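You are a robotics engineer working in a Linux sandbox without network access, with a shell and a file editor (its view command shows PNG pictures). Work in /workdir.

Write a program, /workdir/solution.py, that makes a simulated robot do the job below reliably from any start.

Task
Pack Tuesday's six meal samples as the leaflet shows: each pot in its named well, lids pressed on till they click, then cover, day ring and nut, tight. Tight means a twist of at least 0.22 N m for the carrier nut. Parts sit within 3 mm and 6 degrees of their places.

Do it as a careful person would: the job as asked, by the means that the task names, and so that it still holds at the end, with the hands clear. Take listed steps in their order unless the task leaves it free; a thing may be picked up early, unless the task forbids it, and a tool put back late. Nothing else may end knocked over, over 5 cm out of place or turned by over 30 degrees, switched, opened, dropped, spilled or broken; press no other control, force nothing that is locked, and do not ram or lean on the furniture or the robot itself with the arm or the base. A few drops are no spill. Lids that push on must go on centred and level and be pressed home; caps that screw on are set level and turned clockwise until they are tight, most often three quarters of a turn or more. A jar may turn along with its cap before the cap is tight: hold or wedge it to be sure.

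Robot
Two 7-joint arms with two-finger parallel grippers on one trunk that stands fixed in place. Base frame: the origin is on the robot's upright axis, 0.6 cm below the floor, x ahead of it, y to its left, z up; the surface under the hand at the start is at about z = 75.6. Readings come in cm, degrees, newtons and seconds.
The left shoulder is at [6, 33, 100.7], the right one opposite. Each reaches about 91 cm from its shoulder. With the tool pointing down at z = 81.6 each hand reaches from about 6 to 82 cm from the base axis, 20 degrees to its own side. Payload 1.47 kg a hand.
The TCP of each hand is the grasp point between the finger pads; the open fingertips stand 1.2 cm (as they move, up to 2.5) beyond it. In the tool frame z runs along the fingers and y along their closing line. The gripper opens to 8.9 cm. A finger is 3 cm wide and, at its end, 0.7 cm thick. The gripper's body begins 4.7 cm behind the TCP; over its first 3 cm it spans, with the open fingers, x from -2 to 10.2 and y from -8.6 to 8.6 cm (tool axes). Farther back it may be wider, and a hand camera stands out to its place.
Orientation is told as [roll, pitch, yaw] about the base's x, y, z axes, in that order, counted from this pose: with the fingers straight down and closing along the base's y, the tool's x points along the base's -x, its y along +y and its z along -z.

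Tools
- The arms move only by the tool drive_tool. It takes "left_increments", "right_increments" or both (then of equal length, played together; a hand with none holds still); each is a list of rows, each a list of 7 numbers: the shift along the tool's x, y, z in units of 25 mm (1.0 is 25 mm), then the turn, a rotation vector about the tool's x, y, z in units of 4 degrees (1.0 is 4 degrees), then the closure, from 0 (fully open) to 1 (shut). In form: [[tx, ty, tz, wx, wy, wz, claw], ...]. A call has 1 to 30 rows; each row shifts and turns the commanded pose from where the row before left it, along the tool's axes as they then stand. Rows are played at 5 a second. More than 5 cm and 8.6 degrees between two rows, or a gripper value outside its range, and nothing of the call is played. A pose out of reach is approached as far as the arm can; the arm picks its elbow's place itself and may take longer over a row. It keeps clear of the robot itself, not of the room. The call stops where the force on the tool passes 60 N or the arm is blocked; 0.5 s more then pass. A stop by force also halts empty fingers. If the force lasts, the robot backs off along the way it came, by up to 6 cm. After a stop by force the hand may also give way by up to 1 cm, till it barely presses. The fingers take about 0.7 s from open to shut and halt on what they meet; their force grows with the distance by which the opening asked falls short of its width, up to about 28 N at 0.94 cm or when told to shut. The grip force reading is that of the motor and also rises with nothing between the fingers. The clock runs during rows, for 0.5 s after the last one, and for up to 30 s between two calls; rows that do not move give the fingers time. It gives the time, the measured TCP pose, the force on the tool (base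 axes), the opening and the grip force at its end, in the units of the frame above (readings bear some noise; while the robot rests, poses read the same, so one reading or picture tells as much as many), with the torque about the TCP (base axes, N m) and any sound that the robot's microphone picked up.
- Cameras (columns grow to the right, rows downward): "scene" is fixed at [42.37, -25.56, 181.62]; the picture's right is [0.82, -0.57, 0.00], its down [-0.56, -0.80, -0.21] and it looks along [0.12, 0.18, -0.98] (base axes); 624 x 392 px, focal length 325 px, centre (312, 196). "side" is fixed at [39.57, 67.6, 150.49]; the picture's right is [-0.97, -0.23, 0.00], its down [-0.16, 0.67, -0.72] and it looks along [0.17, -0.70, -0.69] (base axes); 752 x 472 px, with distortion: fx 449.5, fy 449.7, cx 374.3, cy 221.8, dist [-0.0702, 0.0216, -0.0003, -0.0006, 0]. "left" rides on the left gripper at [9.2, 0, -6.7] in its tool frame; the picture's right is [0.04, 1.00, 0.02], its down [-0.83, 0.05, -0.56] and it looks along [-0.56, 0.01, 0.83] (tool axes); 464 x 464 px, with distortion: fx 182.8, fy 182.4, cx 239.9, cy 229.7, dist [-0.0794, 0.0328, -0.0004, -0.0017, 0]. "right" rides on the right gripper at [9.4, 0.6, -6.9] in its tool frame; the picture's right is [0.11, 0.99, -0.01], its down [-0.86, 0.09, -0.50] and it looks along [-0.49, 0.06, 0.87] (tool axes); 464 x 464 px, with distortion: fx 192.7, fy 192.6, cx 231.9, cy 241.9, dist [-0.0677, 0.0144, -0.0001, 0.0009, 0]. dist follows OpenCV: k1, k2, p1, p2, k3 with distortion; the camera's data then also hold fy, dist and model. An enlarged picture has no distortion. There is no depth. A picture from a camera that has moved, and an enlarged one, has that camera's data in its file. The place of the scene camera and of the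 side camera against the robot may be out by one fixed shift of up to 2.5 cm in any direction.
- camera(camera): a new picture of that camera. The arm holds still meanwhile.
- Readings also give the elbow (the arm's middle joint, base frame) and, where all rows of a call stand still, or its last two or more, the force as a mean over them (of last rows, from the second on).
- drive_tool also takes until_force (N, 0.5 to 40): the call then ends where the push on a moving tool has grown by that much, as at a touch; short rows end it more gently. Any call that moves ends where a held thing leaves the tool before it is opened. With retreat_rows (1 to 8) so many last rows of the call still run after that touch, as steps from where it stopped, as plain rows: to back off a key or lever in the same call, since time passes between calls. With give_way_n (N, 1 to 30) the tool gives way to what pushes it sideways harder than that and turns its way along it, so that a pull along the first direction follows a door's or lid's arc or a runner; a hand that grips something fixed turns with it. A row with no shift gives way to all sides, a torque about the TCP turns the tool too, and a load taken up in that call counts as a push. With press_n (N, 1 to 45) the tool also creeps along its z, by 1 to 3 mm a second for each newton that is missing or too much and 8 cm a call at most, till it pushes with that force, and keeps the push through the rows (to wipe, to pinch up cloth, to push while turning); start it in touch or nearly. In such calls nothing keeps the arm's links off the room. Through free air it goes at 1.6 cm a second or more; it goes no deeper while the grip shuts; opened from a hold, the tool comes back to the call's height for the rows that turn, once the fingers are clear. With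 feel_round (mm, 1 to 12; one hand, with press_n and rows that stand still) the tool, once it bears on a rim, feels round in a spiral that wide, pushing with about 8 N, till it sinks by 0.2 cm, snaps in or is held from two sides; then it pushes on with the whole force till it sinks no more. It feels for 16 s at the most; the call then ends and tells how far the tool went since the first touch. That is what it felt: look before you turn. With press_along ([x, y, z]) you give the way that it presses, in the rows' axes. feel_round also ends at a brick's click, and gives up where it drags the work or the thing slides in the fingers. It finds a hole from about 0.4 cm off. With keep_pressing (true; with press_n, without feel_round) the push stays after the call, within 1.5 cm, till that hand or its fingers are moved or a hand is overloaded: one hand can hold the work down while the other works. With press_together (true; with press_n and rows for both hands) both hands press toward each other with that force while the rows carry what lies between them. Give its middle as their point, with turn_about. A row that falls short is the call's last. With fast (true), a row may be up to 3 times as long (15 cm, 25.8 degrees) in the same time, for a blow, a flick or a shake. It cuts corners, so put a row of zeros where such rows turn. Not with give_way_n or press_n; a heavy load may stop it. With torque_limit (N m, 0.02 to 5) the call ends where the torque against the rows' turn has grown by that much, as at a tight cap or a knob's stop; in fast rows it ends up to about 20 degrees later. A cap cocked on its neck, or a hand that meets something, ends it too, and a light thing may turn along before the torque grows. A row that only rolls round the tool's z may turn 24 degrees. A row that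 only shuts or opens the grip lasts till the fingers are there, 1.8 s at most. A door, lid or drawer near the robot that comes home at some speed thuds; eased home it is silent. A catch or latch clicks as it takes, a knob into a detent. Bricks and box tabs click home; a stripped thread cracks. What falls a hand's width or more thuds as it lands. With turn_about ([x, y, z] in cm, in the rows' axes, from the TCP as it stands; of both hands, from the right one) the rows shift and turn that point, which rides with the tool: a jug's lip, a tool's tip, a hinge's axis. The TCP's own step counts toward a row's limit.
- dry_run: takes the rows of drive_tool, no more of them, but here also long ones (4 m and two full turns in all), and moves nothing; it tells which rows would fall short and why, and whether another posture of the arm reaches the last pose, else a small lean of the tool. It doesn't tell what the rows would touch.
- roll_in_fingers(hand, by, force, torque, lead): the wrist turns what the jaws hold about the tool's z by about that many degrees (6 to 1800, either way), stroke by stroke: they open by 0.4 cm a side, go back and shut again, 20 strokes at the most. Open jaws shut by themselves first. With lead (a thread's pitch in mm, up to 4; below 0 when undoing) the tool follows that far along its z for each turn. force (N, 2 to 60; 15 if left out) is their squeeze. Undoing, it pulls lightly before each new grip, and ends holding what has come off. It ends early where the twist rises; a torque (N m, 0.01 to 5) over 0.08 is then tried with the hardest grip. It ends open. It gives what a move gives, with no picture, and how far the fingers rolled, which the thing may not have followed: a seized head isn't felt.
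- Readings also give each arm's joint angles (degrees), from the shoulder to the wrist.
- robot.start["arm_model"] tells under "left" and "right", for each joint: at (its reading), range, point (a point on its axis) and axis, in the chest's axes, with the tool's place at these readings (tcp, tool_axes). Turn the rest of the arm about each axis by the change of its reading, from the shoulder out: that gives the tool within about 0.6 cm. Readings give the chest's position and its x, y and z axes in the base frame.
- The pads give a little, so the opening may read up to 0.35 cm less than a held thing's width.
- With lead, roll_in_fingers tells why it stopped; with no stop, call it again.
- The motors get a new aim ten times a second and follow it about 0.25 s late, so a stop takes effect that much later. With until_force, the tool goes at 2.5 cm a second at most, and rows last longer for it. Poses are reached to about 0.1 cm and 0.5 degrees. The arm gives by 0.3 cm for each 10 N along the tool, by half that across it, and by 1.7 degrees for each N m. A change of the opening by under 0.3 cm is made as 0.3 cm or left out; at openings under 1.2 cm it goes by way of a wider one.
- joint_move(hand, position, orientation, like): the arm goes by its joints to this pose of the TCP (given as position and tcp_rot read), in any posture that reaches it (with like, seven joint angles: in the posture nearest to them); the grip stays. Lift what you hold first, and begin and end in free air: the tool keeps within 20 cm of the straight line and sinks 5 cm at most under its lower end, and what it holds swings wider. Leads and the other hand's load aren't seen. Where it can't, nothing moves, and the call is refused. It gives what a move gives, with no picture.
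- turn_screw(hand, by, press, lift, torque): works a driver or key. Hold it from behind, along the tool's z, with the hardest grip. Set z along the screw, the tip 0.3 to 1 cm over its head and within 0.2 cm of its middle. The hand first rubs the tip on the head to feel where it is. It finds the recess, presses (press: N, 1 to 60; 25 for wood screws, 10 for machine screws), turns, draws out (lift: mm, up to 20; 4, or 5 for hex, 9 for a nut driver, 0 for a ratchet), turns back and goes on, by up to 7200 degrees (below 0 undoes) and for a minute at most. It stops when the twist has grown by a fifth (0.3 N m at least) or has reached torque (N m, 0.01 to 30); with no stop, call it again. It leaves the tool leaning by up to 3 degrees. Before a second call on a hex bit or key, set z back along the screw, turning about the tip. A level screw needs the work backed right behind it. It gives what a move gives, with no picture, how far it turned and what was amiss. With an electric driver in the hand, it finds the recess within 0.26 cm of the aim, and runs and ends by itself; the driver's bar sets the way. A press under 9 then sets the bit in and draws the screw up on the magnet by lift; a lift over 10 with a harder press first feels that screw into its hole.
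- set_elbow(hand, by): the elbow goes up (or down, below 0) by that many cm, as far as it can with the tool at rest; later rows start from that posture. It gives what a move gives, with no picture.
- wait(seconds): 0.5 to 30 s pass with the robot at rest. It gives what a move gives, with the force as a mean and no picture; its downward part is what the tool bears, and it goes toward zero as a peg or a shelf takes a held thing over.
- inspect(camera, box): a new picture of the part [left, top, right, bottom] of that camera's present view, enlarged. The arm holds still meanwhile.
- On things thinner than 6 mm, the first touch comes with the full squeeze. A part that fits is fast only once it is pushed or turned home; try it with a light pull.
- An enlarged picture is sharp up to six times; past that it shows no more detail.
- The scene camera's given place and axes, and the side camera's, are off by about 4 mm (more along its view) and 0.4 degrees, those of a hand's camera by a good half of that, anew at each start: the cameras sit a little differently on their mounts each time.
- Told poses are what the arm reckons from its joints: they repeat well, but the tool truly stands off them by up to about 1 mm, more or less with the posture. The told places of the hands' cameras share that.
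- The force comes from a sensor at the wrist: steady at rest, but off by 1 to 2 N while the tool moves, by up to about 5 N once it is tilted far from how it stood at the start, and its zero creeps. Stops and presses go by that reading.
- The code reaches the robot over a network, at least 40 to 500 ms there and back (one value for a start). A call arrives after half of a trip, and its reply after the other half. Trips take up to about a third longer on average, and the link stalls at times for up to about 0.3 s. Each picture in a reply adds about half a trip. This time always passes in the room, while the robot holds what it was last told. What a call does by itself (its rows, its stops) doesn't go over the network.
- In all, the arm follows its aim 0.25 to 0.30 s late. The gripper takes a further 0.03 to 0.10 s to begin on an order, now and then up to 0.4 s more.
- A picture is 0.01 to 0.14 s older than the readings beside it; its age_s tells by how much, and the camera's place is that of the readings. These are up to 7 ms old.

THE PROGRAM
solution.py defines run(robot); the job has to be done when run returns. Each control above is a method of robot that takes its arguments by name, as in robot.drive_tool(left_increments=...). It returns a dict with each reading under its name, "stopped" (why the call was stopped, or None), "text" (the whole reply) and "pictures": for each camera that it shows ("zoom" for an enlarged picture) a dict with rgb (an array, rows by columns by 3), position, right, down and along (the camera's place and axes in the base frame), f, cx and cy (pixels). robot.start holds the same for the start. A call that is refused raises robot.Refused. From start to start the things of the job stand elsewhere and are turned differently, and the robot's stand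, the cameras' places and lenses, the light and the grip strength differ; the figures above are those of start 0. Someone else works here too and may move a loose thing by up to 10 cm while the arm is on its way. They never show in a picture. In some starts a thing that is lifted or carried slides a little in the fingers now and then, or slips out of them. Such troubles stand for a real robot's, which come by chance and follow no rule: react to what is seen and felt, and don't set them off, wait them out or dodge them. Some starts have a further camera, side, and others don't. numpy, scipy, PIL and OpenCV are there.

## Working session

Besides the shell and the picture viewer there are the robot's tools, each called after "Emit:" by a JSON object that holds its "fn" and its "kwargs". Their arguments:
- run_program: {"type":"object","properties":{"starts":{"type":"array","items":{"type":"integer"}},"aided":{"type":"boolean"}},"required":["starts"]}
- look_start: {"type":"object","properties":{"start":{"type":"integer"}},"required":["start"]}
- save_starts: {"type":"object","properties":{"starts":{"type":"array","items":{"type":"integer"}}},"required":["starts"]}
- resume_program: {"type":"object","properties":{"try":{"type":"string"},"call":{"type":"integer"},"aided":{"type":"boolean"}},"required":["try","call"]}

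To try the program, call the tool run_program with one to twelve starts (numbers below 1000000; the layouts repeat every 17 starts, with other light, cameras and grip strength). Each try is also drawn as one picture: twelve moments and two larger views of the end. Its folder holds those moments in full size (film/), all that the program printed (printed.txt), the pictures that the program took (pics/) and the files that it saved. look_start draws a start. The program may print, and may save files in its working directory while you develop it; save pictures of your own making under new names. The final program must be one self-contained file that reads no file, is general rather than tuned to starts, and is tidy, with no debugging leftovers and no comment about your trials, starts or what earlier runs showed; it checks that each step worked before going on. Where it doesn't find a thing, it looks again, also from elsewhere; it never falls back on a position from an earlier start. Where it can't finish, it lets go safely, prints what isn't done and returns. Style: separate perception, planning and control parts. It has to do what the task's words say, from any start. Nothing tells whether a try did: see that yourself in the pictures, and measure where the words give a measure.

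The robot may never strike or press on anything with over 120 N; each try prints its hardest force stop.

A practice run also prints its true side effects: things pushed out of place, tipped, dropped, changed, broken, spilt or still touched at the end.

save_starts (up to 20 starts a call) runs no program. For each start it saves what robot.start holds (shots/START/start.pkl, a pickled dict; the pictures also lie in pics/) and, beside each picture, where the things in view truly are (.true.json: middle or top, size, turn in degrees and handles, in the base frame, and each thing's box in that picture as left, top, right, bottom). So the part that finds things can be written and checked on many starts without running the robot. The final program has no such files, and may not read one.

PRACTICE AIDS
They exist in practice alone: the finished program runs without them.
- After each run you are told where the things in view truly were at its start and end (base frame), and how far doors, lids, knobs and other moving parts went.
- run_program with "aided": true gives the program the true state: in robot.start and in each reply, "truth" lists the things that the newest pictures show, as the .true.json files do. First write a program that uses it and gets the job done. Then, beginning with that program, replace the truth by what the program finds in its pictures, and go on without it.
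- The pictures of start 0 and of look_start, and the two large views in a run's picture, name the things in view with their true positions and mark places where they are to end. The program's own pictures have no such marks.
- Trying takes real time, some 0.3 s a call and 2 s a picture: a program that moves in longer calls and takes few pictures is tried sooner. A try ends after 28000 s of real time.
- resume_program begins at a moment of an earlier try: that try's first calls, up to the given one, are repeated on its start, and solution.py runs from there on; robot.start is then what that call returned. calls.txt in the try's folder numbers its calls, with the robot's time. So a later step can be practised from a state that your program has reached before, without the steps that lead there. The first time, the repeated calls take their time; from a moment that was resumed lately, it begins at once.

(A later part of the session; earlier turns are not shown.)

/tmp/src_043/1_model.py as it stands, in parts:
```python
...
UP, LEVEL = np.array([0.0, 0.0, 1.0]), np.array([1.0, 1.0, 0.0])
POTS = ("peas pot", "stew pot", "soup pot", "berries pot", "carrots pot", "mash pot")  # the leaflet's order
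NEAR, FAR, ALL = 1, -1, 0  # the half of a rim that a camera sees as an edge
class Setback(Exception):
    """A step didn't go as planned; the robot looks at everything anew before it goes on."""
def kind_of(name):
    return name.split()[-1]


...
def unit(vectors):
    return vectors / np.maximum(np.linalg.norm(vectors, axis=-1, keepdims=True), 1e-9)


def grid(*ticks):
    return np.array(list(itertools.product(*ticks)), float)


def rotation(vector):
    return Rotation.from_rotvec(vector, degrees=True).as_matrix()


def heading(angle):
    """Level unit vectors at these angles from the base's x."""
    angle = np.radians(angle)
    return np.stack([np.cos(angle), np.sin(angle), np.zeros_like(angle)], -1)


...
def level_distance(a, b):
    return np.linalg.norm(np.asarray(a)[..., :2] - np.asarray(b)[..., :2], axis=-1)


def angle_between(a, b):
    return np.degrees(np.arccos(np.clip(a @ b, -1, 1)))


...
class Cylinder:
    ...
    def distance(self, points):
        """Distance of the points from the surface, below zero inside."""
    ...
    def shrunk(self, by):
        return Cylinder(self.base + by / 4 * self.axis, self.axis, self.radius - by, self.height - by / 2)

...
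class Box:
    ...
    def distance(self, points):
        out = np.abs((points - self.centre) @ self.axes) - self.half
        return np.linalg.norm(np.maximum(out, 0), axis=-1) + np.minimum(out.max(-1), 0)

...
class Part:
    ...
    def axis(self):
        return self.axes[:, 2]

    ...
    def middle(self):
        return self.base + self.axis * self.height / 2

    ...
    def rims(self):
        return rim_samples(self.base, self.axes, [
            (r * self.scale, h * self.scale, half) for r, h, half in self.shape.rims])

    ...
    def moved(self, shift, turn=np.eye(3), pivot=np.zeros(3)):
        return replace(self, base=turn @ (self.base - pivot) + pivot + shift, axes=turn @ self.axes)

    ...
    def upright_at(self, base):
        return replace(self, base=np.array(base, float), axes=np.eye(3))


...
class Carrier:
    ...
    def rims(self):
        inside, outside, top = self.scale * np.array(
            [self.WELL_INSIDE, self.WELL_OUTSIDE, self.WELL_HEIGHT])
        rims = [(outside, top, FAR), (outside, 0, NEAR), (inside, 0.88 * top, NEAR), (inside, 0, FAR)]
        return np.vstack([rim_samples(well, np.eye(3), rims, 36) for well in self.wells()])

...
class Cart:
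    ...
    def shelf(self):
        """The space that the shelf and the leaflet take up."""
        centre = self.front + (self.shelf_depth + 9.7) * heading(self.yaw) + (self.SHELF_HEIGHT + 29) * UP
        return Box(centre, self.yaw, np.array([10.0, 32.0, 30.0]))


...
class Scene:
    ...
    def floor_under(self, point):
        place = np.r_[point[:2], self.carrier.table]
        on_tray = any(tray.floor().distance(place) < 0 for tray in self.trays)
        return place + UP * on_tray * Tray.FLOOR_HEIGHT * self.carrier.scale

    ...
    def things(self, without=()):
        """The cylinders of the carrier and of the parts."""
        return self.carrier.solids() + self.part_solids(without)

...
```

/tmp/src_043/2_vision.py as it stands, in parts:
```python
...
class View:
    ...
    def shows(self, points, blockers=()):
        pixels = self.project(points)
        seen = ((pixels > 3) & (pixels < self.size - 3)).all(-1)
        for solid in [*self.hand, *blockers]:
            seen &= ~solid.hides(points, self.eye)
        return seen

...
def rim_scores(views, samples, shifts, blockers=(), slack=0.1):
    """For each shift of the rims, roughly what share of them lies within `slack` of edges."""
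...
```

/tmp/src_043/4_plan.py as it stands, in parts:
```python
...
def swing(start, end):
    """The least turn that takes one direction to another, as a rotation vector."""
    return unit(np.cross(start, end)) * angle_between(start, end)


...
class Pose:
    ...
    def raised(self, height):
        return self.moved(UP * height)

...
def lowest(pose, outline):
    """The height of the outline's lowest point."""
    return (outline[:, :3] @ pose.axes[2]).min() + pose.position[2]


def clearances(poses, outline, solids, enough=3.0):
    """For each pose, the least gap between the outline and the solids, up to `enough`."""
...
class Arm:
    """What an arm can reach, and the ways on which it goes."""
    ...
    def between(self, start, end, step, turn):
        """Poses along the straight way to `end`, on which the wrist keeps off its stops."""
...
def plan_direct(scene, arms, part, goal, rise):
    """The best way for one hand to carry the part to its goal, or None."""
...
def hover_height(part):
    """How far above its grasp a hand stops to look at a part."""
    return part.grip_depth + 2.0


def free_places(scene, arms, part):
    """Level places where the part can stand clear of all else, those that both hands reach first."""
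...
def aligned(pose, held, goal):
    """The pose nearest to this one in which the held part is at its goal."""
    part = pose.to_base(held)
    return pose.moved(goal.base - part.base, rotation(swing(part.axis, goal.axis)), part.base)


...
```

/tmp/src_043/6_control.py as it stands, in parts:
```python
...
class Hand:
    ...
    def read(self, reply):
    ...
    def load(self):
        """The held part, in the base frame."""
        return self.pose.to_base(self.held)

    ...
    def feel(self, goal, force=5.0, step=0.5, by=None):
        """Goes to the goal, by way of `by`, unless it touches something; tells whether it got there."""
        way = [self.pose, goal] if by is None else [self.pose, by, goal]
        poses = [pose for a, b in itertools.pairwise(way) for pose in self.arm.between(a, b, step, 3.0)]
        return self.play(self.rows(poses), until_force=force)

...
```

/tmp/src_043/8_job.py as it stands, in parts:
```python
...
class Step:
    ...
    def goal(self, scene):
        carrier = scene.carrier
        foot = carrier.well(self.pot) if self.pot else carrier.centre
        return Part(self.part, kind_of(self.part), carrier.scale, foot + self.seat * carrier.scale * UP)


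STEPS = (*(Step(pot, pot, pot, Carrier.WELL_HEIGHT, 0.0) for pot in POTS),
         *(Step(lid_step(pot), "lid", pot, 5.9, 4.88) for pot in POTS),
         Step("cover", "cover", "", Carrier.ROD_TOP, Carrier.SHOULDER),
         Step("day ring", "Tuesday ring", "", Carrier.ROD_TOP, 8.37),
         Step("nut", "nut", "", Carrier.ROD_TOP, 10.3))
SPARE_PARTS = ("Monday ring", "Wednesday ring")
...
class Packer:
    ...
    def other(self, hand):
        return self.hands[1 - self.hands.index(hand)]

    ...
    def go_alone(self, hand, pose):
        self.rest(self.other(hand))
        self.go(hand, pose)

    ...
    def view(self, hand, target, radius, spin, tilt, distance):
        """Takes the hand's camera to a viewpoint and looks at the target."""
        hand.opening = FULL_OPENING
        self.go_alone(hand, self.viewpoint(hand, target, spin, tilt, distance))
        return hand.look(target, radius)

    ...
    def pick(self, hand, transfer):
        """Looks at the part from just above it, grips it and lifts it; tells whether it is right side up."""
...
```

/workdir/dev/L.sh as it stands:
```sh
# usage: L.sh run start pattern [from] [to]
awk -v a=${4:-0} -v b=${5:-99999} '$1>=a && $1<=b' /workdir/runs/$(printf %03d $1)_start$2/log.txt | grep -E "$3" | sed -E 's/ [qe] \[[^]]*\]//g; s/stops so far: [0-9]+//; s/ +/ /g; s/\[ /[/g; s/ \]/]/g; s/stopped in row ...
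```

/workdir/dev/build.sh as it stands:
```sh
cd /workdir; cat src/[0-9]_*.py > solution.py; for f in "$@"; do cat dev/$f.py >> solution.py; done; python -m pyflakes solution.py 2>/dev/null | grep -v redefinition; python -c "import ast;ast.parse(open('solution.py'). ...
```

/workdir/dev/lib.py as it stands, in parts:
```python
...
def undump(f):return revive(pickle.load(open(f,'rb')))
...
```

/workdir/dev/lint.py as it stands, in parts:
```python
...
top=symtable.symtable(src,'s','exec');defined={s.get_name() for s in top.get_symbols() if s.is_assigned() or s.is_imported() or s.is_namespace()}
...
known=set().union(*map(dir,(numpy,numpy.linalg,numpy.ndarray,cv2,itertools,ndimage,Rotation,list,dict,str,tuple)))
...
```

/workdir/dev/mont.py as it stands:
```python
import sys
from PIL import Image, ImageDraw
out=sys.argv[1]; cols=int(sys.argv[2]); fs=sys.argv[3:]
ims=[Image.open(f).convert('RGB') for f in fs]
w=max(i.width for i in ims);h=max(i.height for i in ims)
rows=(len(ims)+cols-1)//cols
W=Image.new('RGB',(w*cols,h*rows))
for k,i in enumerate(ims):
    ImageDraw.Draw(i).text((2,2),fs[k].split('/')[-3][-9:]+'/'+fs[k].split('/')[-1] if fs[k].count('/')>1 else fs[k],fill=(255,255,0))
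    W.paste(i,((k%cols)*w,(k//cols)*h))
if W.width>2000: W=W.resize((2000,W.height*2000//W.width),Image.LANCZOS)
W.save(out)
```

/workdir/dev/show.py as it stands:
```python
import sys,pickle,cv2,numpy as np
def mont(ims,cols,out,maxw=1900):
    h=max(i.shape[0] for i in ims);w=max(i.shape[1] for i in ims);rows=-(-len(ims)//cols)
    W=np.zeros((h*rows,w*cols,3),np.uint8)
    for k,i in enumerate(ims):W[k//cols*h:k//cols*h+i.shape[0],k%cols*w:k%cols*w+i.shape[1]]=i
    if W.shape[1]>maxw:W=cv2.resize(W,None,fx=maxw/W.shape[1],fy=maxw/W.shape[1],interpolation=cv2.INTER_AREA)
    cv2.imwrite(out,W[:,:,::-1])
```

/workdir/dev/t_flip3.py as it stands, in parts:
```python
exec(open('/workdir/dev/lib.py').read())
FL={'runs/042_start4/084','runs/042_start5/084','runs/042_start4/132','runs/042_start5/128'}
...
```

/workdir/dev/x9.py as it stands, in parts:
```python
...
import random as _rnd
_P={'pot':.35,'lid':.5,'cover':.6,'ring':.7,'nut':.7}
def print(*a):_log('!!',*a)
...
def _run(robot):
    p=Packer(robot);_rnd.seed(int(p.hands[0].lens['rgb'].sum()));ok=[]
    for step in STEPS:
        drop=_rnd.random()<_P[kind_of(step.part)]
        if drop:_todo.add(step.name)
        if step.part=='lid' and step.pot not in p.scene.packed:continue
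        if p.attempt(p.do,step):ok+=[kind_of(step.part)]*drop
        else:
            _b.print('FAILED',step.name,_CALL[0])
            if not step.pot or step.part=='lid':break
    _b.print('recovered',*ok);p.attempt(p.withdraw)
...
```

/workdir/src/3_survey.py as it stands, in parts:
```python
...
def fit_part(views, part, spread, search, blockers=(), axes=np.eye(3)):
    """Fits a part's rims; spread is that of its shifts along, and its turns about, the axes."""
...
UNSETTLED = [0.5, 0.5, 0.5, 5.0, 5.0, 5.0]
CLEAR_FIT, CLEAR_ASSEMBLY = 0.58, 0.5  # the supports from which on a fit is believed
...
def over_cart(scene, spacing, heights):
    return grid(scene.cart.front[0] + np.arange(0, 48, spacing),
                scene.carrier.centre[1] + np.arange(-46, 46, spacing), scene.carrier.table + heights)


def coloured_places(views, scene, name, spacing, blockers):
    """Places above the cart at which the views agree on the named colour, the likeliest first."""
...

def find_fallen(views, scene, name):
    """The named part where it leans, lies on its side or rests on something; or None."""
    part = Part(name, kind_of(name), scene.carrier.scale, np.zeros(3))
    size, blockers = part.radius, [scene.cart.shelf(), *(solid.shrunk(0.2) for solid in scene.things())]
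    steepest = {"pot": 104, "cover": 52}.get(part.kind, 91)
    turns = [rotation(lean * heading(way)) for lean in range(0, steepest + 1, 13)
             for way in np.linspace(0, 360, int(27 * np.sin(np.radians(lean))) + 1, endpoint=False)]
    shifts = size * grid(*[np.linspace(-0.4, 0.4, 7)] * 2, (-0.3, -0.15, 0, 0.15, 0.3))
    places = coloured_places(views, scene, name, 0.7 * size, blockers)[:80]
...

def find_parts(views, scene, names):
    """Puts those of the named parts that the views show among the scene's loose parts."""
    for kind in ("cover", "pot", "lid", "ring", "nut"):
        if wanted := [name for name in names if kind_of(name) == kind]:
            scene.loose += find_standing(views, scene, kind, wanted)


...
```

```bash
cd /workdir && dev/E <<'E'
between(3,'def find_fallen(','def find_parts(','''def rough_matches(views, part, places, turns, shifts, blockers):
    """The part in those turns, and shifts from the places, that best match the views, the likeliest first."""
    guesses, slack = [], 0.07 * part.radius
    for place in places:
        near = [view for view in views if view.shows(place, blockers)]
        close = [solid for solid in blockers if solid.distance(place) < part.radius + 4]
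        turned = [part.moved(place - part.middle, turn, part.middle) for turn in turns]
        scores = np.array([rim_scores(near, one.rims()[::3], shifts, close, slack) for one in turned])
        guesses += [(scores[index].max(), turned[index].moved(shifts[scores[index].argmax()]))
                    for index in np.argsort(-scores.max(1))[:3]]
    return [guess for _, guess in sorted(guesses, key=lambda guess: -guess[0])]


def lying_matches(views, scene, pot, blockers):
    """Where a pot may lie on its side, by its shape alone: dull food hardly shows through its wall."""
    def room(place):
        return min(solid.distance(place) for solid in blockers) / pot.radius

    places = [scene.floor_under(place) + pot.radius * UP for place in over_cart(scene, 3.0, np.zeros(1))]
    turns, shifts = rotation(90 * heading(np.arange(0, 360, 15.0))), grid(*[np.linspace(-1.4, 1.4, 9)] * 2, [0])
    guesses = rough_matches(views, pot, [place for place in places if room(place) > 0.3], turns, shifts, blockers)
    return [guess for guess in guesses if room(guess.middle) > 0.75]


def find_fallen(views, scene, name):
    """The named part where it leans, lies on its side or rests on something; or None."""
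    part = Part(name, kind_of(name), scene.carrier.scale, np.zeros(3))
    size, blockers = part.radius, [scene.cart.shelf(), *(solid.shrunk(0.2) for solid in scene.things())]
    steepest = {"pot": 104, "cover": 52}.get(part.kind, 91)
    turns = [rotation(lean * heading(way)) for lean in range(0, steepest + 1, 13)
             for way in np.linspace(0, 360, int(27 * np.sin(np.radians(lean))) + 1, endpoint=False)]
    shifts = size * grid(*[np.linspace(-0.4, 0.4, 7)] * 2, (-0.3, -0.15, 0, 0.15, 0.3))

    def rests(guess, slack):
        """Whether it about touches the cart or a thing on it, without standing inside of it."""
        points = np.vstack([guess.middle, guess.rims()[:, :3]])
        gaps = np.min([solid.distance(points) for solid in (scene.cart.top(), *blockers)], 0)
        return gaps[0] > 0.2 and gaps.min() < slack and np.quantile(gaps, 0.15) > -slack / 2

    places = coloured_places(views, scene, name, 0.7 * size, blockers)[:80]
    guesses = rough_matches(views, part, places, turns, shifts, blockers)
    guesses = [guess for guess in guesses if rests(guess, 1.0 + 0.2 * size)][:50]
    if part.kind == "pot":
        guesses += lying_matches(views, scene, part, blockers)[:20]
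    found = []
    for guess in guesses:
        if near := [view for view in views if view.shows(guess.middle, blockers)]:
            for search in (0.25 * size, 0.4):
                guess, fit = fit_part(near, guess, UNSETTLED, search, blockers)
            if fit.clarity > CLEAR_FIT and rests(guess, 1.0):
                found.append(replace(guess, clarity=fit.clarity))
    return max(found, key=lambda guess: guess.clarity, default=None)


''')
E
grep -n "def find_parts" src/3_survey.py; python dev/lint.py; awk 'length>112{print FILENAME":"FNR}' src/*.py
cat > /tmp/p.py <<'E'
exec(open('/workdir/dev/lib.py').read())
import pickle
L=pickle.load(open('/tmp/lying.pkl','rb'))
for f,t in [x for x in L if any(k in x[0] for k in sys.argv[1:])]:
    name=t['name'].replace(' sample','')
    views,scene,names=undump(f.replace('truth','survey'))
    find_parts(views,scene,names)
    scene.loose=[p for p in scene.loose if p.name!=name]
    t0=time.time();p=find_fallen(views,scene,name)
    print(f[14:-10],name,t['centre'],t['tilt'],'->',p and (p.middle.round(1),round(angle_between(p.axis,UP)),round(float(p.clarity),2)),'%.0fs'%(time.time()-t0),flush=True)
E
export OMP_NUM_THREADS=1 OPENBLAS_NUM_THREADS=1; (python /tmp/p.py 043_start23 043_start24 026_start2/ > /tmp/o0 2>&1 & python /tmp/p.py 043_start21 043_start19/086 027_start2 > /tmp/o1 2>&1; wait); cat /tmp/o0 /tmp/o1
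```

```text
286:def find_parts(views, scene, names):
UNDEFINED self in top 190
UNDEFINED self in top 289
unused globals set()
unused members set()
unknown attributes {'Refused', 'joint_move', 'camera', 'drive_tool', 'start', 'inspect'}
long 3_survey.py 251 112
long 3_survey.py 252 114
src/3_survey.py:252
026_start2/076 peas pot [64.2, 0.3, 79.0] 104 -> (array([64. ,  0.5, 79.4]), 108, 0.68) 136s
043_start23/098 stew pot [53.3, -21.8, 78.1] 89 -> (array([ 53.2, -21.9,  78.1]), 90, 0.71) 149s
043_start24/208 mash pot [62.6, -18.9, 79.1] 89 -> (array([ 62.6, -18.7,  79.6]), 92, 0.7) 133s
027_start2/159 carrots pot [52.4, -0.2, 79.2] 71 -> (array([52.2, -0.1, 79.3]), 71, 0.75) 169s
043_start19/086 peas pot [41.5, -8.3, 78.5] 89 -> (array([41.6, -8.4, 78.5]), 87, 0.71) 143s
043_start21/086 peas pot [67.8, 39.7, 78.1] 89 -> (array([67.9, 39.7, 78.1]), 92, 0.69) 109s
```

```bash
cd /workdir && dev/E <<'E'
sub(3,'''    turns, shifts = rotation(90 * heading(np.arange(0, 360, 15.0))), grid(*[np.linspace(-1.4, 1.4, 9)] * 2, [0])
    guesses = rough_matches(views, pot, [place for place in places if room(place) > 0.3], turns, shifts, blockers)
''','''    guesses = rough_matches(views, pot, [place for place in places if room(place) > 0.3],
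                            rotation(90 * heading(np.arange(0, 360, 15.0))),
                            grid(*[np.linspace(-1.4, 1.4, 9)] * 2, [0]), blockers)
''')
sub(1,'(2.59, 0.08, NEAR)), (3.0, 4.3)),','(2.59, 0.08, NEAR)), (3.0, 4.3, 1.5)),')
sub(4,'GRASP_TILTS = (0, 10, -10, 20, -20, 28, -28, 34, 40, -45, -55)','GRASP_TILTS = (0, 10, -10, 20, -20, 28, -28, 34, 40, -45, -55, 70, -70)')
sub(4,'''    def to_base(self, part):''','''    def backed(self, height):
        """Raised within the plane of the fingers, so that they clear a leaning part between them."""
        closing = self.axes[:, 1]
        return self.moved(height * unit(UP - closing[2] * closing))

    def to_base(self, part):''')
sub(4,'''    gaps = np.min([clearances([pose.raised(height) for pose in poses], outline, solids, 1.0)''','''    gaps = np.min([clearances([pose.backed(height) for pose in poses], outline, solids, 1.0)''')
sub(4,'''def plan_transfer(scene, arms, parts, goal, rise):
    """The next carry towards the goal: straight there, or to where the other hand can take over."""''','''def stops(scene, arms, part):
    """Ways to put the part down in between: upright, or else, if it lies, with its top towards the robot."""
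    standing = list(itertools.islice(free_places(scene, arms, part), 12))
    lying = [stop.moved((stop.radius - stop.height / 2) * UP, rotation(swing(UP, heading(way))), stop.middle)
             for stop in standing for way in (180, 140, 220) if part.kind == "pot" and part.axis[2] < 0.5]
    return standing + lying


def plan_transfer(scene, arms, parts, goal, rise):
    """The next carry towards the goal: straight there, or to where a hand can take it afresh."""''')
sub(4,'''        for stop in itertools.islice(free_places(scene, arms, part), 12):
            later = replace(scene, loose=[other for other in scene.loose if other is not part])
            if plan_direct(later, arms, stop, goal, rise):
''','''        later = replace(scene, loose=[other for other in scene.loose if other is not part])
        for stop in stops(scene, arms, part):
            onward = goal if stop.axis[2] > 0.5 else stop.upright_at(scene.floor_under(stop.middle))
            if plan_direct(later, arms, stop, onward, rise):
''')
sub(8,'self.go_alone(hand, transfer.pick.raised(rise))','self.go_alone(hand, transfer.pick.backed(rise))')
sub(8,'hand.feel(grasp.raised(rise - 1.5))','hand.feel(grasp.backed(rise - 1.5))')
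E
python dev/lint.py
cat > /tmp/p.py <<'E'
exec(open('/workdir/dev/lib.py').read())
import pickle
cases={'19':('043_start19/110','peas pot',[41.6,-8.4,78.5],[.25,-.96,.05]),'20':('043_start20/134','soup pot',[56.89,17.92,77.2],[.76,-.65,0]),'23':('043_start23/120','stew pot',[53.2,-21.9,78.1],heading(155.))}
for c in sys.argv[1:]:
    f,name,mid,ax=cases[c]
    views,scene,names=undump(f'/workdir/runs/{f}_survey.pkl')
    find_parts(views,scene,names)
    scene.loose=[p for p in scene.loose if p.name!=name]
    part=Part(name,'pot',scene.carrier.scale,np.zeros(3));part=part.moved(mid-part.middle,rotation(swing(UP,unit(np.array(ax)))),part.middle)
    scene.loose.append(part);arms=[Arm('left'),Arm('right')]
    step=[s for s in STEPS if s.name==name][0];goal=step.goal(scene)
    rise = (step.entry - step.seat) * goal.scale + max(2.0, goal.grip_depth + 0.3)
    for i in range(4):
        t0=time.time()
        try:t=plan_transfer(scene,arms,[part],goal,rise)
        except Setback as e:print(c,e,time.time()-t0);break
        print(c,t.arm.side,'cost %.1f'%t.cost,'rel tilt %.0f'%angle_between(-t.pick.axes[:,2],part.axis),'tcp along %.1f'%((t.pick.position-part.base)@part.axis),t.goal.middle,t.goal.axis,t.goal is goal,'%.0fs'%(time.time()-t0),scene.cart.front,flush=True)
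        if t.goal is goal:break
        scene.loose.remove(part);part=t.goal;scene.loose.append(part)
E
export OMP_NUM_THREADS=1 OPENBLAS_NUM_THREADS=1; (python /tmp/p.py 19 23 > /tmp/o0 2>&1 & python /tmp/p.py 20 > /tmp/o1 2>&1; wait); cat /tmp/o0 /tmp/o1
```

```text
UNDEFINED self in top 190
UNDEFINED self in top 289
unused globals set()
unused members set()
unknown attributes {'start', 'Refused', 'joint_move', 'inspect', 'camera', 'drive_tool'}
19 left cost 13.3 rel tilt 70 tcp along 3.7 [52.94 10.19 79.54] [0. 0. 1.] True 4s [31.73 12.86 75.64]
23 no hand can bring the stew pot to its place 104.44306945800781
20 left cost 9.4 rel tilt 70 tcp along 5.3 [58.52  8.88 78.38] [0. 0. 1.] True 3s [39.45  2.81 74.18]
```

```bash
cd /workdir && dev/E <<'E'
sub(8,'SPARE_PARTS = ("Monday ring", "Wednesday ring")\n','')
sub(1,'NEAR, FAR, ALL = 1,','SPARE_PARTS = ("Monday ring", "Wednesday ring")\nNEAR, FAR, ALL = 1,')
sub(4,'''                poses = [pose for pose in poses if lowest(pose, outline) > floor + 0.3]
''','''                poses = [pose for pose in poses
                         if lowest(pose, outline) > floor + 0.3 and angle_between(pose.axes[:, 2], -UP) < 60]
''')
between(4,'def plan_transfer(','def aligned(','''def plan_by_stop(scene, arms, part, goal, rise):
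    """A carry to where a hand can take the part afresh and bring it on; or None."""
    if not plan_direct(scene, arms, part, part, hover_height(part)):
        return None
    later = replace(scene, loose=[other for other in scene.loose if other is not part])
    for stop in stops(scene, arms, part):
        onward = goal if stop.axis[2] > 0.5 else stop.upright_at(scene.floor_under(stop.middle))
        if plan_direct(later, arms, stop, onward, rise):
            if first := plan_direct(scene, arms, part, stop, hover_height(part)):
                return first
    return None


def plan_clearing(scene, arms, part):
    """A carry that takes a close neighbour away from the part, the tallest first; or None."""
    def gap(other):
        return level_distance(part.middle, other.middle) - part.radius - other.radius

    for neighbour in sorted(scene.loose, key=lambda other: gap(other) - other.height):
        if neighbour is not part and neighbour.name not in SPARE_PARTS and gap(neighbour) < 3.0:
            for stop in (stop for stop in stops(scene, arms, neighbour) if gap(stop) > 5.0):
                if aside := plan_direct(scene, arms, neighbour, stop, hover_height(neighbour)):
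                    return aside
    return None


def plan_transfer(scene, arms, parts, goal, rise):
    """The next carry towards the goal: straight there, to a stop on the way, or to make room."""
    options = []
    for part in parts:
        if direct := plan_direct(scene, arms, part, goal, rise):
            options.append(direct)
            if direct.cost < 1:
                break
    if options:
        return min(options, key=lambda option: option.cost)
    for part in parts:
        if transfer := plan_by_stop(scene, arms, part, goal, rise):
            return transfer
    for part in parts:
        if transfer := plan_clearing(scene, arms, part):
            return transfer
    raise Setback(f"no hand can bring the {goal.name} to its place")


''')
E
python dev/lint.py
sed -i 's/scene.loose.remove(part);part=t.goal;scene.loose.append(part)/scene.loose.remove(t.part);scene.loose.append(t.goal);part=t.goal if t.part is part else part/; s/print(c,t.arm.side,/print(c,t.part.name,t.arm.side,/' /tmp/p.py
export OMP_NUM_THREADS=1 OPENBLAS_NUM_THREADS=1; (python /tmp/p.py 19 20 > /tmp/o0 2>&1 & python /tmp/p.py 23 > /tmp/o1 2>&1; wait); cat /tmp/o0 /tmp/o1; cat dev/resume.py dev/x6.py dev/x7.py | cut -c1-250; for s in 19 20 23; do grep -E "STEP|DROPPED" runs/043_start$s/log.txt | head -9 | tr '\n' ';'; echo; done; grep -E "STEP|DROPPED" runs/043_start23/log.txt | awk '$1>260 && $1<300'
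```

```text
UNDEFINED self in top 191
UNDEFINED self in top 290
unused globals set()
unused members set()
unknown attributes {'camera', 'Refused', 'start', 'drive_tool', 'inspect', 'joint_move'}
19 peas pot left cost 11.7 rel tilt 70 tcp along 3.7 [49.85 -4.99 78.6 ] [-1.  0.  0.] False 51s [31.73 12.86 75.64]
19 peas pot left cost 3.6 rel tilt 34 tcp along 5.6 [52.94 10.19 79.54] [0. 0. 1.] True 3s [31.73 12.86 75.64]
20 soup pot left cost 9.4 rel tilt 70 tcp along 5.3 [43.63 -6.43 76.84] [-1.  0.  0.] False 41s [39.45  2.81 74.18]
20 soup pot right cost 3.0 rel tilt 34 tcp along 5.7 [58.52  8.88 78.38] [0. 0. 1.] True 2s [39.45  2.81 74.18]
23 berries pot right cost 0.2 rel tilt 90 tcp along 3.7 [42.67  9.28 78.08] [0. 0. 1.] False 4s [37.54  2.08 75.09]
23 stew pot left cost 3.6 rel tilt 34 tcp along 7.1 [62.22  4.35 79.32] [0. 0. 1.] True 2s [37.54  2.08 75.09]
# usage: python dev/resume.py 016_start6 273 [extra.py]  -> builds solution.py that goes on from that state
import sys,base64,subprocess,zlib
run,call=sys.argv[1],int(sys.argv[2])
b=base64.b64encode(zlib.compress(open(f'/workdir/runs/{run}/{call:03d}_state.pkl','rb').read())).decode()
open('/workdir/dev/_res.py','w').write(f'''
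import base64 as _b64, zlib as _z
def _revive(o):
    if isinstance(o,(list,tuple)):return type(o)(map(_revive,o))
    if isinstance(o,dict):
        d={{k:_revive(v) for k,v in o.items() if k!='_cls'}}
        if '_cls' not in o:return d
        x=object.__new__(globals()[o['_cls']]);x.__dict__.update(d);return x
    return o
_init=Packer.__init__
def _i(s,robot):
    _init(s,robot);_CALL[0]+={call}
    s.scene,errs,ops,name=_revive(_pk.loads(_z.decompress(_b64.b64decode("{b}"))))[:4]
    for h,e,o in zip(s.hands,errs,ops):h.mount_error,h.opening=e,o
    s.calibrated=s.surveyed=True
    s.done=list(STEPS[:[x.name for x in STEPS].index(name)])
    s.pack=lambda steps:Packer.pack(s,steps[len(s.done):])
    s.hands[0].clicks=sum(x.part=='lid' for x in s.done)
Packer.__init__=_i
''')
subprocess.run(['bash','/workdir/dev/build.sh','debug','_res',*sys.argv[3:]])

_i0=Packer.__init__
def _i1(s,robot):
    _i0(s,robot)
    for h in s.hands:h.opening=min(h.width,FULL_OPENING)
    s.surveyed=_SURVEYED
    s.pack=lambda steps:Packer.pack(s,steps[len(s.done):len(s.done)+_NSTEPS])
    s.nut_twist=None
Packer.__init__=_i1
def _run(robot):print('undone',Packer(robot).pack(STEPS))

_SURVEYED,_NSTEPS=False,1
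ATTEMPTS=(70,70)
  2     0 STEP peas pot; 65   155 !! DROPPED peas pot 6 12; 65   155 STEP peas pot; 89   206 STEP peas pot;113   290 STEP peas pot;136   367 STEP peas pot;159   449 STEP stew pot;188   540 !! DROPPED stew pot 8 11;188   540 STEP stew pot;
  2     0 STEP peas pot; 73   173 STEP stew pot; 87   201 STEP soup pot; 94   215 !! DROPPED soup pot 9 17; 94   215 STEP soup pot;115   259 STEP soup pot;136   332 STEP soup pot;157   407 STEP soup pot;179   486 STEP berries pot;
  2     0 STEP peas pot; 72   177 STEP stew pot; 79   192 !! DROPPED stew pot 11 19; 79   192 STEP stew pot;101   241 STEP stew pot;124   325 STEP stew pot;146   405 STEP stew pot;173   534 STEP soup pot;209   612 STEP berries pot;
270   745 !! DROPPED berries pot 10 19
270   745 STEP berries pot
297   834 STEP berries pot
```

```bash
cd /workdir && python dev/resume.py 043_start19 89 x6 x7 && grep -c . solution.py
```

```text
1886
```

Emit:
{"fn": "resume_program", "kwargs": {"try": "043_start19", "call": 89, "aided": true}}

```text
start 19: the program ran to its end; ended at 361 s after 58 calls; force stops 0; side effects: none; picture: runs/044_start19/film.png
truly, at the start (base frame, cm): sample carrier middle [46.7, 13.0, 81.5], turned -84.0 degrees; soup sample pot middle [48.5, 37.5, 78.8], turned -133.0 degrees; stew sample pot middle [50.1, 29.4, 78.8], turned -177.0 degrees; peas sample pot middle [48.9, -5.0, 78.8], turned -18.0 degrees; mash sample pot middle [49.5, -20.7, 78.8], turned 52.0 degrees; carrots sample pot middle [47.3, -12.8, 78.8], turned 156.0 degrees; berries sample pot middle [49.3, 47.4, 78.8], turned -23.0 degrees; carrier cover middle [59.7, 35.2, 77.0], turned 96.0 degrees; tuesday ring middle [57.7, -12.2, 76.7], turned -157.0 degrees; sample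 lid middle [39.7, 31.9, 76.9], turned -86.0 degrees; sample lid middle [41.3, 45.5, 76.9], turned 152.0 degrees; sample lid middle [39.3, 38.8, 76.9], turned 86.0 degrees; sample lid middle [41.1, -21.3, 76.9], turned 88.0 degrees; sample lid middle [40.5, -3.9, 76.9], turned 38.0 degrees; sample lid middle [39.9, -13.8, 76.9], turned -179.0 degrees; carrier nut middle [61.0, -6.2, 77.0], turned 141.0 degrees
truly, at the end (base frame, cm): sample carrier middle [46.7, 13.0, 81.5], turned -84.0 degrees; soup sample pot middle [48.5, 37.5, 78.8], turned -133.0 degrees; stew sample pot middle [50.1, 29.4, 78.8], turned -177.0 degrees; peas sample pot middle [52.9, 10.1, 79.5], turned 157.0 degrees; mash sample pot middle [49.5, -20.7, 78.8], turned 52.0 degrees; carrots sample pot middle [47.3, -12.8, 78.8], turned 156.0 degrees; berries sample pot middle [49.3, 47.4, 78.8], turned -23.0 degrees; carrier cover middle [59.7, 35.2, 77.0], turned 96.0 degrees; tuesday ring middle [57.7, -12.2, 76.7], turned -157.0 degrees; sample lid middle [39.7, 31.9, 76.9], turned -86.0 degrees; sample lid middle [41.3, 45.5, 76.9], turned 152.0 degrees; sample lid middle [39.3, 38.8, 76.9], turned 86.0 degrees; sample lid middle [41.1, -21.3, 76.9], turned 88.0 degrees; sample lid middle [38.4, -3.4, 76.9], turned 27.0 degrees; sample lid middle [39.7, -14.3, 76.9], turned -178.0 degrees; carrier nut middle [62.3, -6.8, 77.0], turned 163.0 degrees
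361 undone []
```

```bash
cd /workdir && W=150 bash dev/L.sh 44 19 '!!|FALLEN|PLAN|FIT (pick|held)|lower|grip' ; python dev/resume.py 043_start20 94 x6 x7
```

```text
115 259 FALLEN peas pot (array([41.61, -8.43, 78.43]), 87, 0.71)
115 259 PLAN peas pot left cost 11.8 tilt 20 spins 156 45 [40.96 -5.75 78.29] [52.67 -5.04 78.6] False
117 294 FIT pick peas pot [-0.09 0.07 -0.05] lean 87.1 sup 0.83 136 [40.87 -5.69 78.25]
120 300 l set_fingers<grip [41.39 -9.24 80.3] F [0.2 -0.6 1.] Tz 0.01 w 4.88
123 308 FIT held peas pot [-0.1 -0.04 -0.04] turn 1.2 sup 0.90 129
124 311 l feel<lower [48.91 -4.25 81.04] F [-0.3 -0.7 -0.7] Tz 0.04 w 4.88
125 312 l feel<lower [49.01 -4.31 80.28] F [-0.8 0. 3.7] Tz 0.02 w 4.88
128 316 PLAN peas pot left cost 3.6 tilt 56 spins 224 87 [52.67 -5.04 78.6] [52.96 10.17 76.78] True
131 326 FIT pick peas pot [-0.16 0.16 -0.05] lean 90.0 sup 0.79 159 [52.51 -4.87 78.55]
134 332 l set_fingers<grip [45.71 -4.89 79.19] F [0. 0. 0.2] Tz 0.0 w 4.88
138 342 FIT held peas pot [-0.03 -0.02 0.1] turn 0.6 sup 0.87 149
139 344 l feel<lower [52.61 9.57 85.53] F [0.1 -0.4 -0.1] Tz 0.03 w 4.88
140 346 l feel<lower [52.61 9.51 83.72] F [0.1 -0.2 0.6] Tz 0.02 w 4.88 TOUCH 10
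147 361 !! undone []
```

Emit:
{"fn": "resume_program", "kwargs": {"try": "043_start20", "call": 94, "aided": true}}

```text
start 20: the program ran to its end; ended at 378 s after 58 calls; force stops 0; side effects: none; picture: runs/045_start20/film.png
truly, at the start (base frame, cm): sample carrier middle [56.3, 1.9, 80.5], turned -108.0 degrees; soup sample pot middle [58.0, 34.2, 77.6], turned -55.0 degrees; stew sample pot middle [55.3, 17.9, 77.6], turned -175.0 degrees; peas sample pot middle [51.8, -24.7, 77.6], turned -2.0 degrees; mash sample pot middle [53.0, -34.7, 77.6], turned 41.0 degrees; carrots sample pot middle [55.0, -15.6, 77.6], turned -8.0 degrees; berries sample pot middle [55.6, 26.1, 77.6], turned 82.0 degrees; carrier cover middle [67.8, 23.1, 75.6], turned -131.0 degrees; tuesday ring middle [61.2, -25.1, 75.3], turned 87.0 degrees; sample lid middle [44.8, 18.1, 75.5], turned 75.0 degrees; sample lid middle [49.0, 36.3, 75.5], turned -125.0 degrees; sample lid middle [48.2, 28.1, 75.5], turned -165.0 degrees; sample lid middle [43.2, -33.9, 75.5], turned -84.0 degrees; sample lid middle [45.5, -15.1, 75.5], turned -55.0 degrees; sample lid middle [44.1, -25.9, 75.5], turned 97.0 degrees; carrier nut middle [72.2, -18.1, 75.6], turned -11.0 degrees
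truly, at the end (base frame, cm): sample carrier middle [56.3, 1.9, 80.5], turned -108.0 degrees; soup sample pot middle [58.4, 9.0, 78.4], turned 94.0 degrees; stew sample pot middle [63.4, 3.3, 78.4], turned 170.0 degrees; peas sample pot middle [61.0, -3.6, 78.4], turned 34.0 degrees; mash sample pot middle [53.0, -34.7, 77.6], turned 41.0 degrees; carrots sample pot middle [55.0, -15.6, 77.6], turned -8.0 degrees; berries sample pot middle [55.4, 26.3, 77.6], turned 81.0 degrees; carrier cover middle [67.9, 23.0, 75.6], turned -131.0 degrees; tuesday ring middle [61.2, -25.1, 75.3], turned 87.0 degrees; sample lid middle [44.8, 18.0, 75.5], turned 75.0 degrees; sample lid middle [49.0, 36.3, 75.5], turned -125.0 degrees; sample lid middle [48.2, 28.1, 75.5], turned -165.0 degrees; sample lid middle [43.2, -33.9, 75.5], turned -84.0 degrees; sample lid middle [45.5, -15.1, 75.5], turned -55.0 degrees; sample lid middle [44.1, -25.9, 75.5], turned 97.0 degrees; carrier nut middle [72.2, -18.1, 75.6], turned -11.0 degrees
378 undone []
```

```bash
cd /workdir && python dev/resume.py 043_start23 79 x6 x7
```

```text
(no output)
```

Emit:
{"fn": "resume_program", "kwargs": {"try": "043_start23", "call": 79, "aided": true}}

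```text
start 23: the program ran to its end; ended at 350 s after 56 calls; force stops 0; side effects: none; picture: runs/046_start23/film.png
truly, at the start (base frame, cm): sample carrier middle [55.7, 1.1, 81.4], turned -93.0 degrees; soup sample pot middle [52.5, 36.6, 78.5], turned -12.0 degrees; stew sample pot middle [52.3, -14.2, 78.5], turned 152.0 degrees; peas sample pot middle [51.1, 27.0, 78.5], turned -106.0 degrees; mash sample pot middle [49.5, -34.0, 78.5], turned 177.0 degrees; carrots sample pot middle [51.4, 17.5, 78.5], turned 15.0 degrees; berries sample pot middle [50.4, -26.0, 78.5], turned -63.0 degrees; carrier cover middle [66.0, 25.6, 76.5], turned 108.0 degrees; tuesday ring middle [59.1, -25.0, 76.1], turned -69.0 degrees; sample lid middle [43.4, 20.3, 76.3], turned -48.0 degrees; sample lid middle [43.4, 35.1, 76.3], turned -146.0 degrees; sample lid middle [42.6, 27.8, 76.3], turned -100.0 degrees; sample lid middle [40.4, -32.9, 76.3], turned -127.0 degrees; sample lid middle [44.3, -14.8, 76.3], turned 152.0 degrees; sample lid middle [40.9, -22.6, 76.3], turned -34.0 degrees; carrier nut middle [66.5, -21.4, 76.5], turned -81.0 degrees
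truly, at the end (base frame, cm): sample carrier middle [55.6, 1.1, 81.4], turned -93.0 degrees; soup sample pot middle [52.5, 36.6, 78.5], turned -12.0 degrees; stew sample pot middle [62.3, 4.6, 79.2], turned -53.0 degrees; peas sample pot middle [61.8, -2.7, 79.2], turned -140.0 degrees; mash sample pot middle [49.5, -34.0, 78.5], turned 177.0 degrees; carrots sample pot middle [51.4, 17.5, 78.5], turned 15.0 degrees; berries sample pot middle [42.1, -5.5, 78.0], turned 27.0 degrees; carrier cover middle [66.0, 25.6, 76.5], turned 108.0 degrees; tuesday ring middle [59.1, -25.0, 76.1], turned -69.0 degrees; sample lid middle [43.4, 20.3, 76.3], turned -48.0 degrees; sample lid middle [43.4, 35.1, 76.3], turned -146.0 degrees; sample lid middle [42.6, 27.8, 76.3], turned -100.0 degrees; sample lid middle [40.4, -32.9, 76.3], turned -127.0 degrees; sample lid middle [44.3, -14.8, 76.3], turned 152.0 degrees; sample lid middle [40.9, -22.6, 76.3], turned -34.0 degrees; carrier nut middle [66.5, -21.4, 76.5], turned -81.0 degrees
350 undone []
```

```bash
cd /workdir && dev/E <<'E'
sub(3,'''    if part.kind == "pot":
        guesses += lying_matches''','''    if set(POTS) - {known.name for known in [*scene.loose, *scene.packed.values()]} == {name}:
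        guesses += lying_matches''')
E
python dev/lint.py; python dev/resume.py 043_start23 270 x6 x7
```

```text
UNDEFINED self in top 191
UNDEFINED self in top 290
unused globals set()
unused members set()
unknown attributes {'joint_move', 'camera', 'inspect', 'start', 'Refused', 'drive_tool'}
```

Emit:
{"fn": "resume_program", "kwargs": {"try": "043_start23", "call": 270, "aided": true}}

```text
start 23: the program ran to its end; ended at 864 s after 56 calls; force stops 0; side effects: none; picture: runs/047_start23/film.png
truly, at the start (base frame, cm): sample carrier middle [55.7, 1.1, 81.4], turned -93.0 degrees; soup sample pot middle [52.5, 36.6, 78.5], turned -12.0 degrees; stew sample pot middle [52.3, -14.2, 78.5], turned 152.0 degrees; peas sample pot middle [51.1, 27.0, 78.5], turned -106.0 degrees; mash sample pot middle [49.5, -34.0, 78.5], turned 177.0 degrees; carrots sample pot middle [51.4, 17.5, 78.5], turned 15.0 degrees; berries sample pot middle [50.4, -26.0, 78.5], turned -63.0 degrees; carrier cover middle [66.0, 25.6, 76.5], turned 108.0 degrees; tuesday ring middle [59.1, -25.0, 76.1], turned -69.0 degrees; sample lid middle [43.4, 20.3, 76.3], turned -48.0 degrees; sample lid middle [43.4, 35.1, 76.3], turned -146.0 degrees; sample lid middle [42.6, 27.8, 76.3], turned -100.0 degrees; sample lid middle [40.4, -32.9, 76.3], turned -127.0 degrees; sample lid middle [44.3, -14.8, 76.3], turned 152.0 degrees; sample lid middle [40.9, -22.6, 76.3], turned -34.0 degrees; carrier nut middle [66.5, -21.4, 76.5], turned -81.0 degrees
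truly, at the end (base frame, cm): sample carrier middle [55.7, 1.2, 81.4], turned -93.0 degrees; soup sample pot middle [56.1, 8.5, 79.2], turned -42.0 degrees; stew sample pot middle [53.6, -21.1, 78.1], turned 64.0 degrees; peas sample pot middle [61.9, -2.7, 79.2], turned -140.0 degrees; mash sample pot middle [49.5, -34.0, 78.5], turned 177.0 degrees; carrots sample pot middle [51.4, 17.5, 78.5], turned 15.0 degrees; berries sample pot middle [50.6, -26.6, 78.5], turned -63.0 degrees; carrier cover middle [66.0, 25.6, 76.5], turned 108.0 degrees; tuesday ring middle [59.1, -25.0, 76.1], turned -69.0 degrees; sample lid middle [43.4, 20.3, 76.3], turned -48.0 degrees; sample lid middle [43.4, 35.1, 76.3], turned -146.0 degrees; sample lid middle [42.6, 27.8, 76.3], turned -100.0 degrees; sample lid middle [40.4, -32.9, 76.3], turned -127.0 degrees; sample lid middle [44.3, -14.8, 76.3], turned 152.0 degrees; sample lid middle [40.9, -22.6, 76.3], turned -34.0 degrees; carrier nut middle [66.5, -21.4, 76.5], turned -81.0 degrees
802 Setback: the fingers met something on their way down to the berries pot.
858 Setback: the fingers met something on their way down to the berries pot.
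864 undone [Step(name='berries pot', part='berries pot', pot='berries pot', entry=1.42, seat=0.0)]
```

```bash
cd /workdir && W=190 bash dev/L.sh 47 23 '!!|TRUE|FALLEN|PLAN|pick|FIT'; ls runs/047_start23/*loose.jpg; python dev/mont.py /tmp/a.png 3 runs/047_start23/*loose.jpg runs/043_start23/295_loose.jpg
```

```text
292 784 TRUE stew sample pot [53.5, -21.6, 78.1] tilt 89
292 784 PLAN berries pot right cost 0.0 tilt 0 spins 68 59 [50.56 -26.52 75.64] [49.58 5.2 76.33] True
294 797 r travel<pick [50.55 -26.47 85.86] F [0.4 0.1 0.1] Tz 0.0 w 6.2
295 797 FIT pick berries pot [-0.02 -0.13 -0.01] lean 0.0 sup 0.80 153 [50.54 -26.65 75.63]
296 799 r feel<pick [50.49 -26.64 84.24] F [0. 0.2 0.2] Tz 0.01 w 6.2
297 802 r feel<pick [50.58 -26.74 81.74] F [-0.1 -0.2 0.] Tz 0.0 w 6.2 TOUCH 13
297 802 !! Setback: the fingers met something on their way down to the berries pot.
318 840 TRUE stew sample pot [53.5, -21.5, 78.1] tilt 89
318 840 PLAN berries pot right cost 0.1 tilt 0 spins 68 59 [50.55 -26.54 75.64] [49.6 5.15 76.33] True
320 853 r travel<pick [50.67 -26.53 85.71] F [0.1 -0.2 0.4] Tz 0.0 w 6.2
321 853 FIT pick berries pot [-0.01 -0.14 -0.] lean 0.0 sup 0.80 153 [50.54 -26.68 75.64]
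322 854 r feel<pick [50.47 -26.73 84.28] F [0.5 -0.2 0.2] Tz 0.0 w 6.2
323 858 r feel<pick [50.59 -26.68 81.59] F [0.4 -0.1 0.5] Tz 0.0 w 6.2 TOUCH 13
323 858 !! Setback: the fingers met something on their way down to the berries pot.
326 864 !! undone [Step(name='berries pot', part='berries pot', pot='berries pot', entry=1.42, seat=0.0)]
runs/047_start23/295_loose.jpg
runs/047_start23/321_loose.jpg
```

View /tmp/a.png

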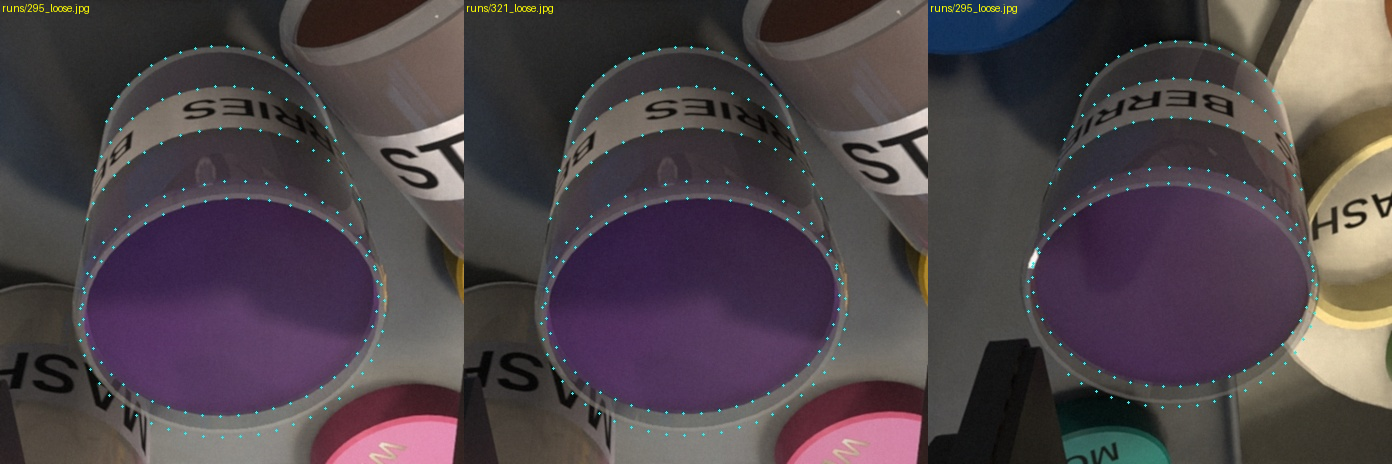

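```bash
cd /workdir && sed -e "s/_P={'pot':.35/_P={'pot':.7/" -e "s/    for step in STEPS:/    for step in STEPS[:6]:/" -e "s/            if not step.pot or step.part=='lid':break/            if not any(t.get('tilt',0)>3 and t['centre'][2]<60 for t in _ALL.values()):break/" dev/x9.py > dev/x10.py && cat >> dev/x10.py <<'E'
_ALL={}
_fps2=find_parts
def find_parts(*a):
    _ALL.update(_TR);return _fps2(*a)
E
tail -12 dev/debug.py; bash dev/build.sh debug x10; tail -22 solution.py
```

```text
_look=Hand.look
_TR={}
_cg=_Count.__getattr__
def _g(s,n):
    f=_cg(s,n)
    def h(**k):
        r=f(**k)
        for t in (r.get('truth') or []):
            if n=='inspect' and _sys._getframe(2).f_code.co_name=='view':_TR[t['name'],*t['centre']]=t
        return r
    return h
_Count.__getattr__=_g
        print('DROPPED',step.name,n,len(poses))
    hand.travel=part_way
    try:self.go(hand,place.raised(rise))
    finally:del hand.travel
    raise Setback('test drop')
Packer.insert=_drop
def _run(robot):
    p=Packer(robot);_rnd.seed(int(p.hands[0].lens['rgb'].sum()));ok=[]
    for step in STEPS[:6]:
        drop=_rnd.random()<_P[kind_of(step.part)]
        if drop:_todo.add(step.name)
        if step.part=='lid' and step.pot not in p.scene.packed:continue
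        if p.attempt(p.do,step):ok+=[kind_of(step.part)]*drop
        else:
            _b.print('FAILED',step.name,_CALL[0])
            if not any(t.get('tilt',0)>3 and t['centre'][2]<60 for t in _ALL.values()):break
    _b.print('recovered',*ok);p.attempt(p.withdraw)
ATTEMPTS=ATTEMPTS[:5]
_ALL={}
_fps2=find_parts
def find_parts(*a):
    _ALL.update(_TR);return _fps2(*a)
```

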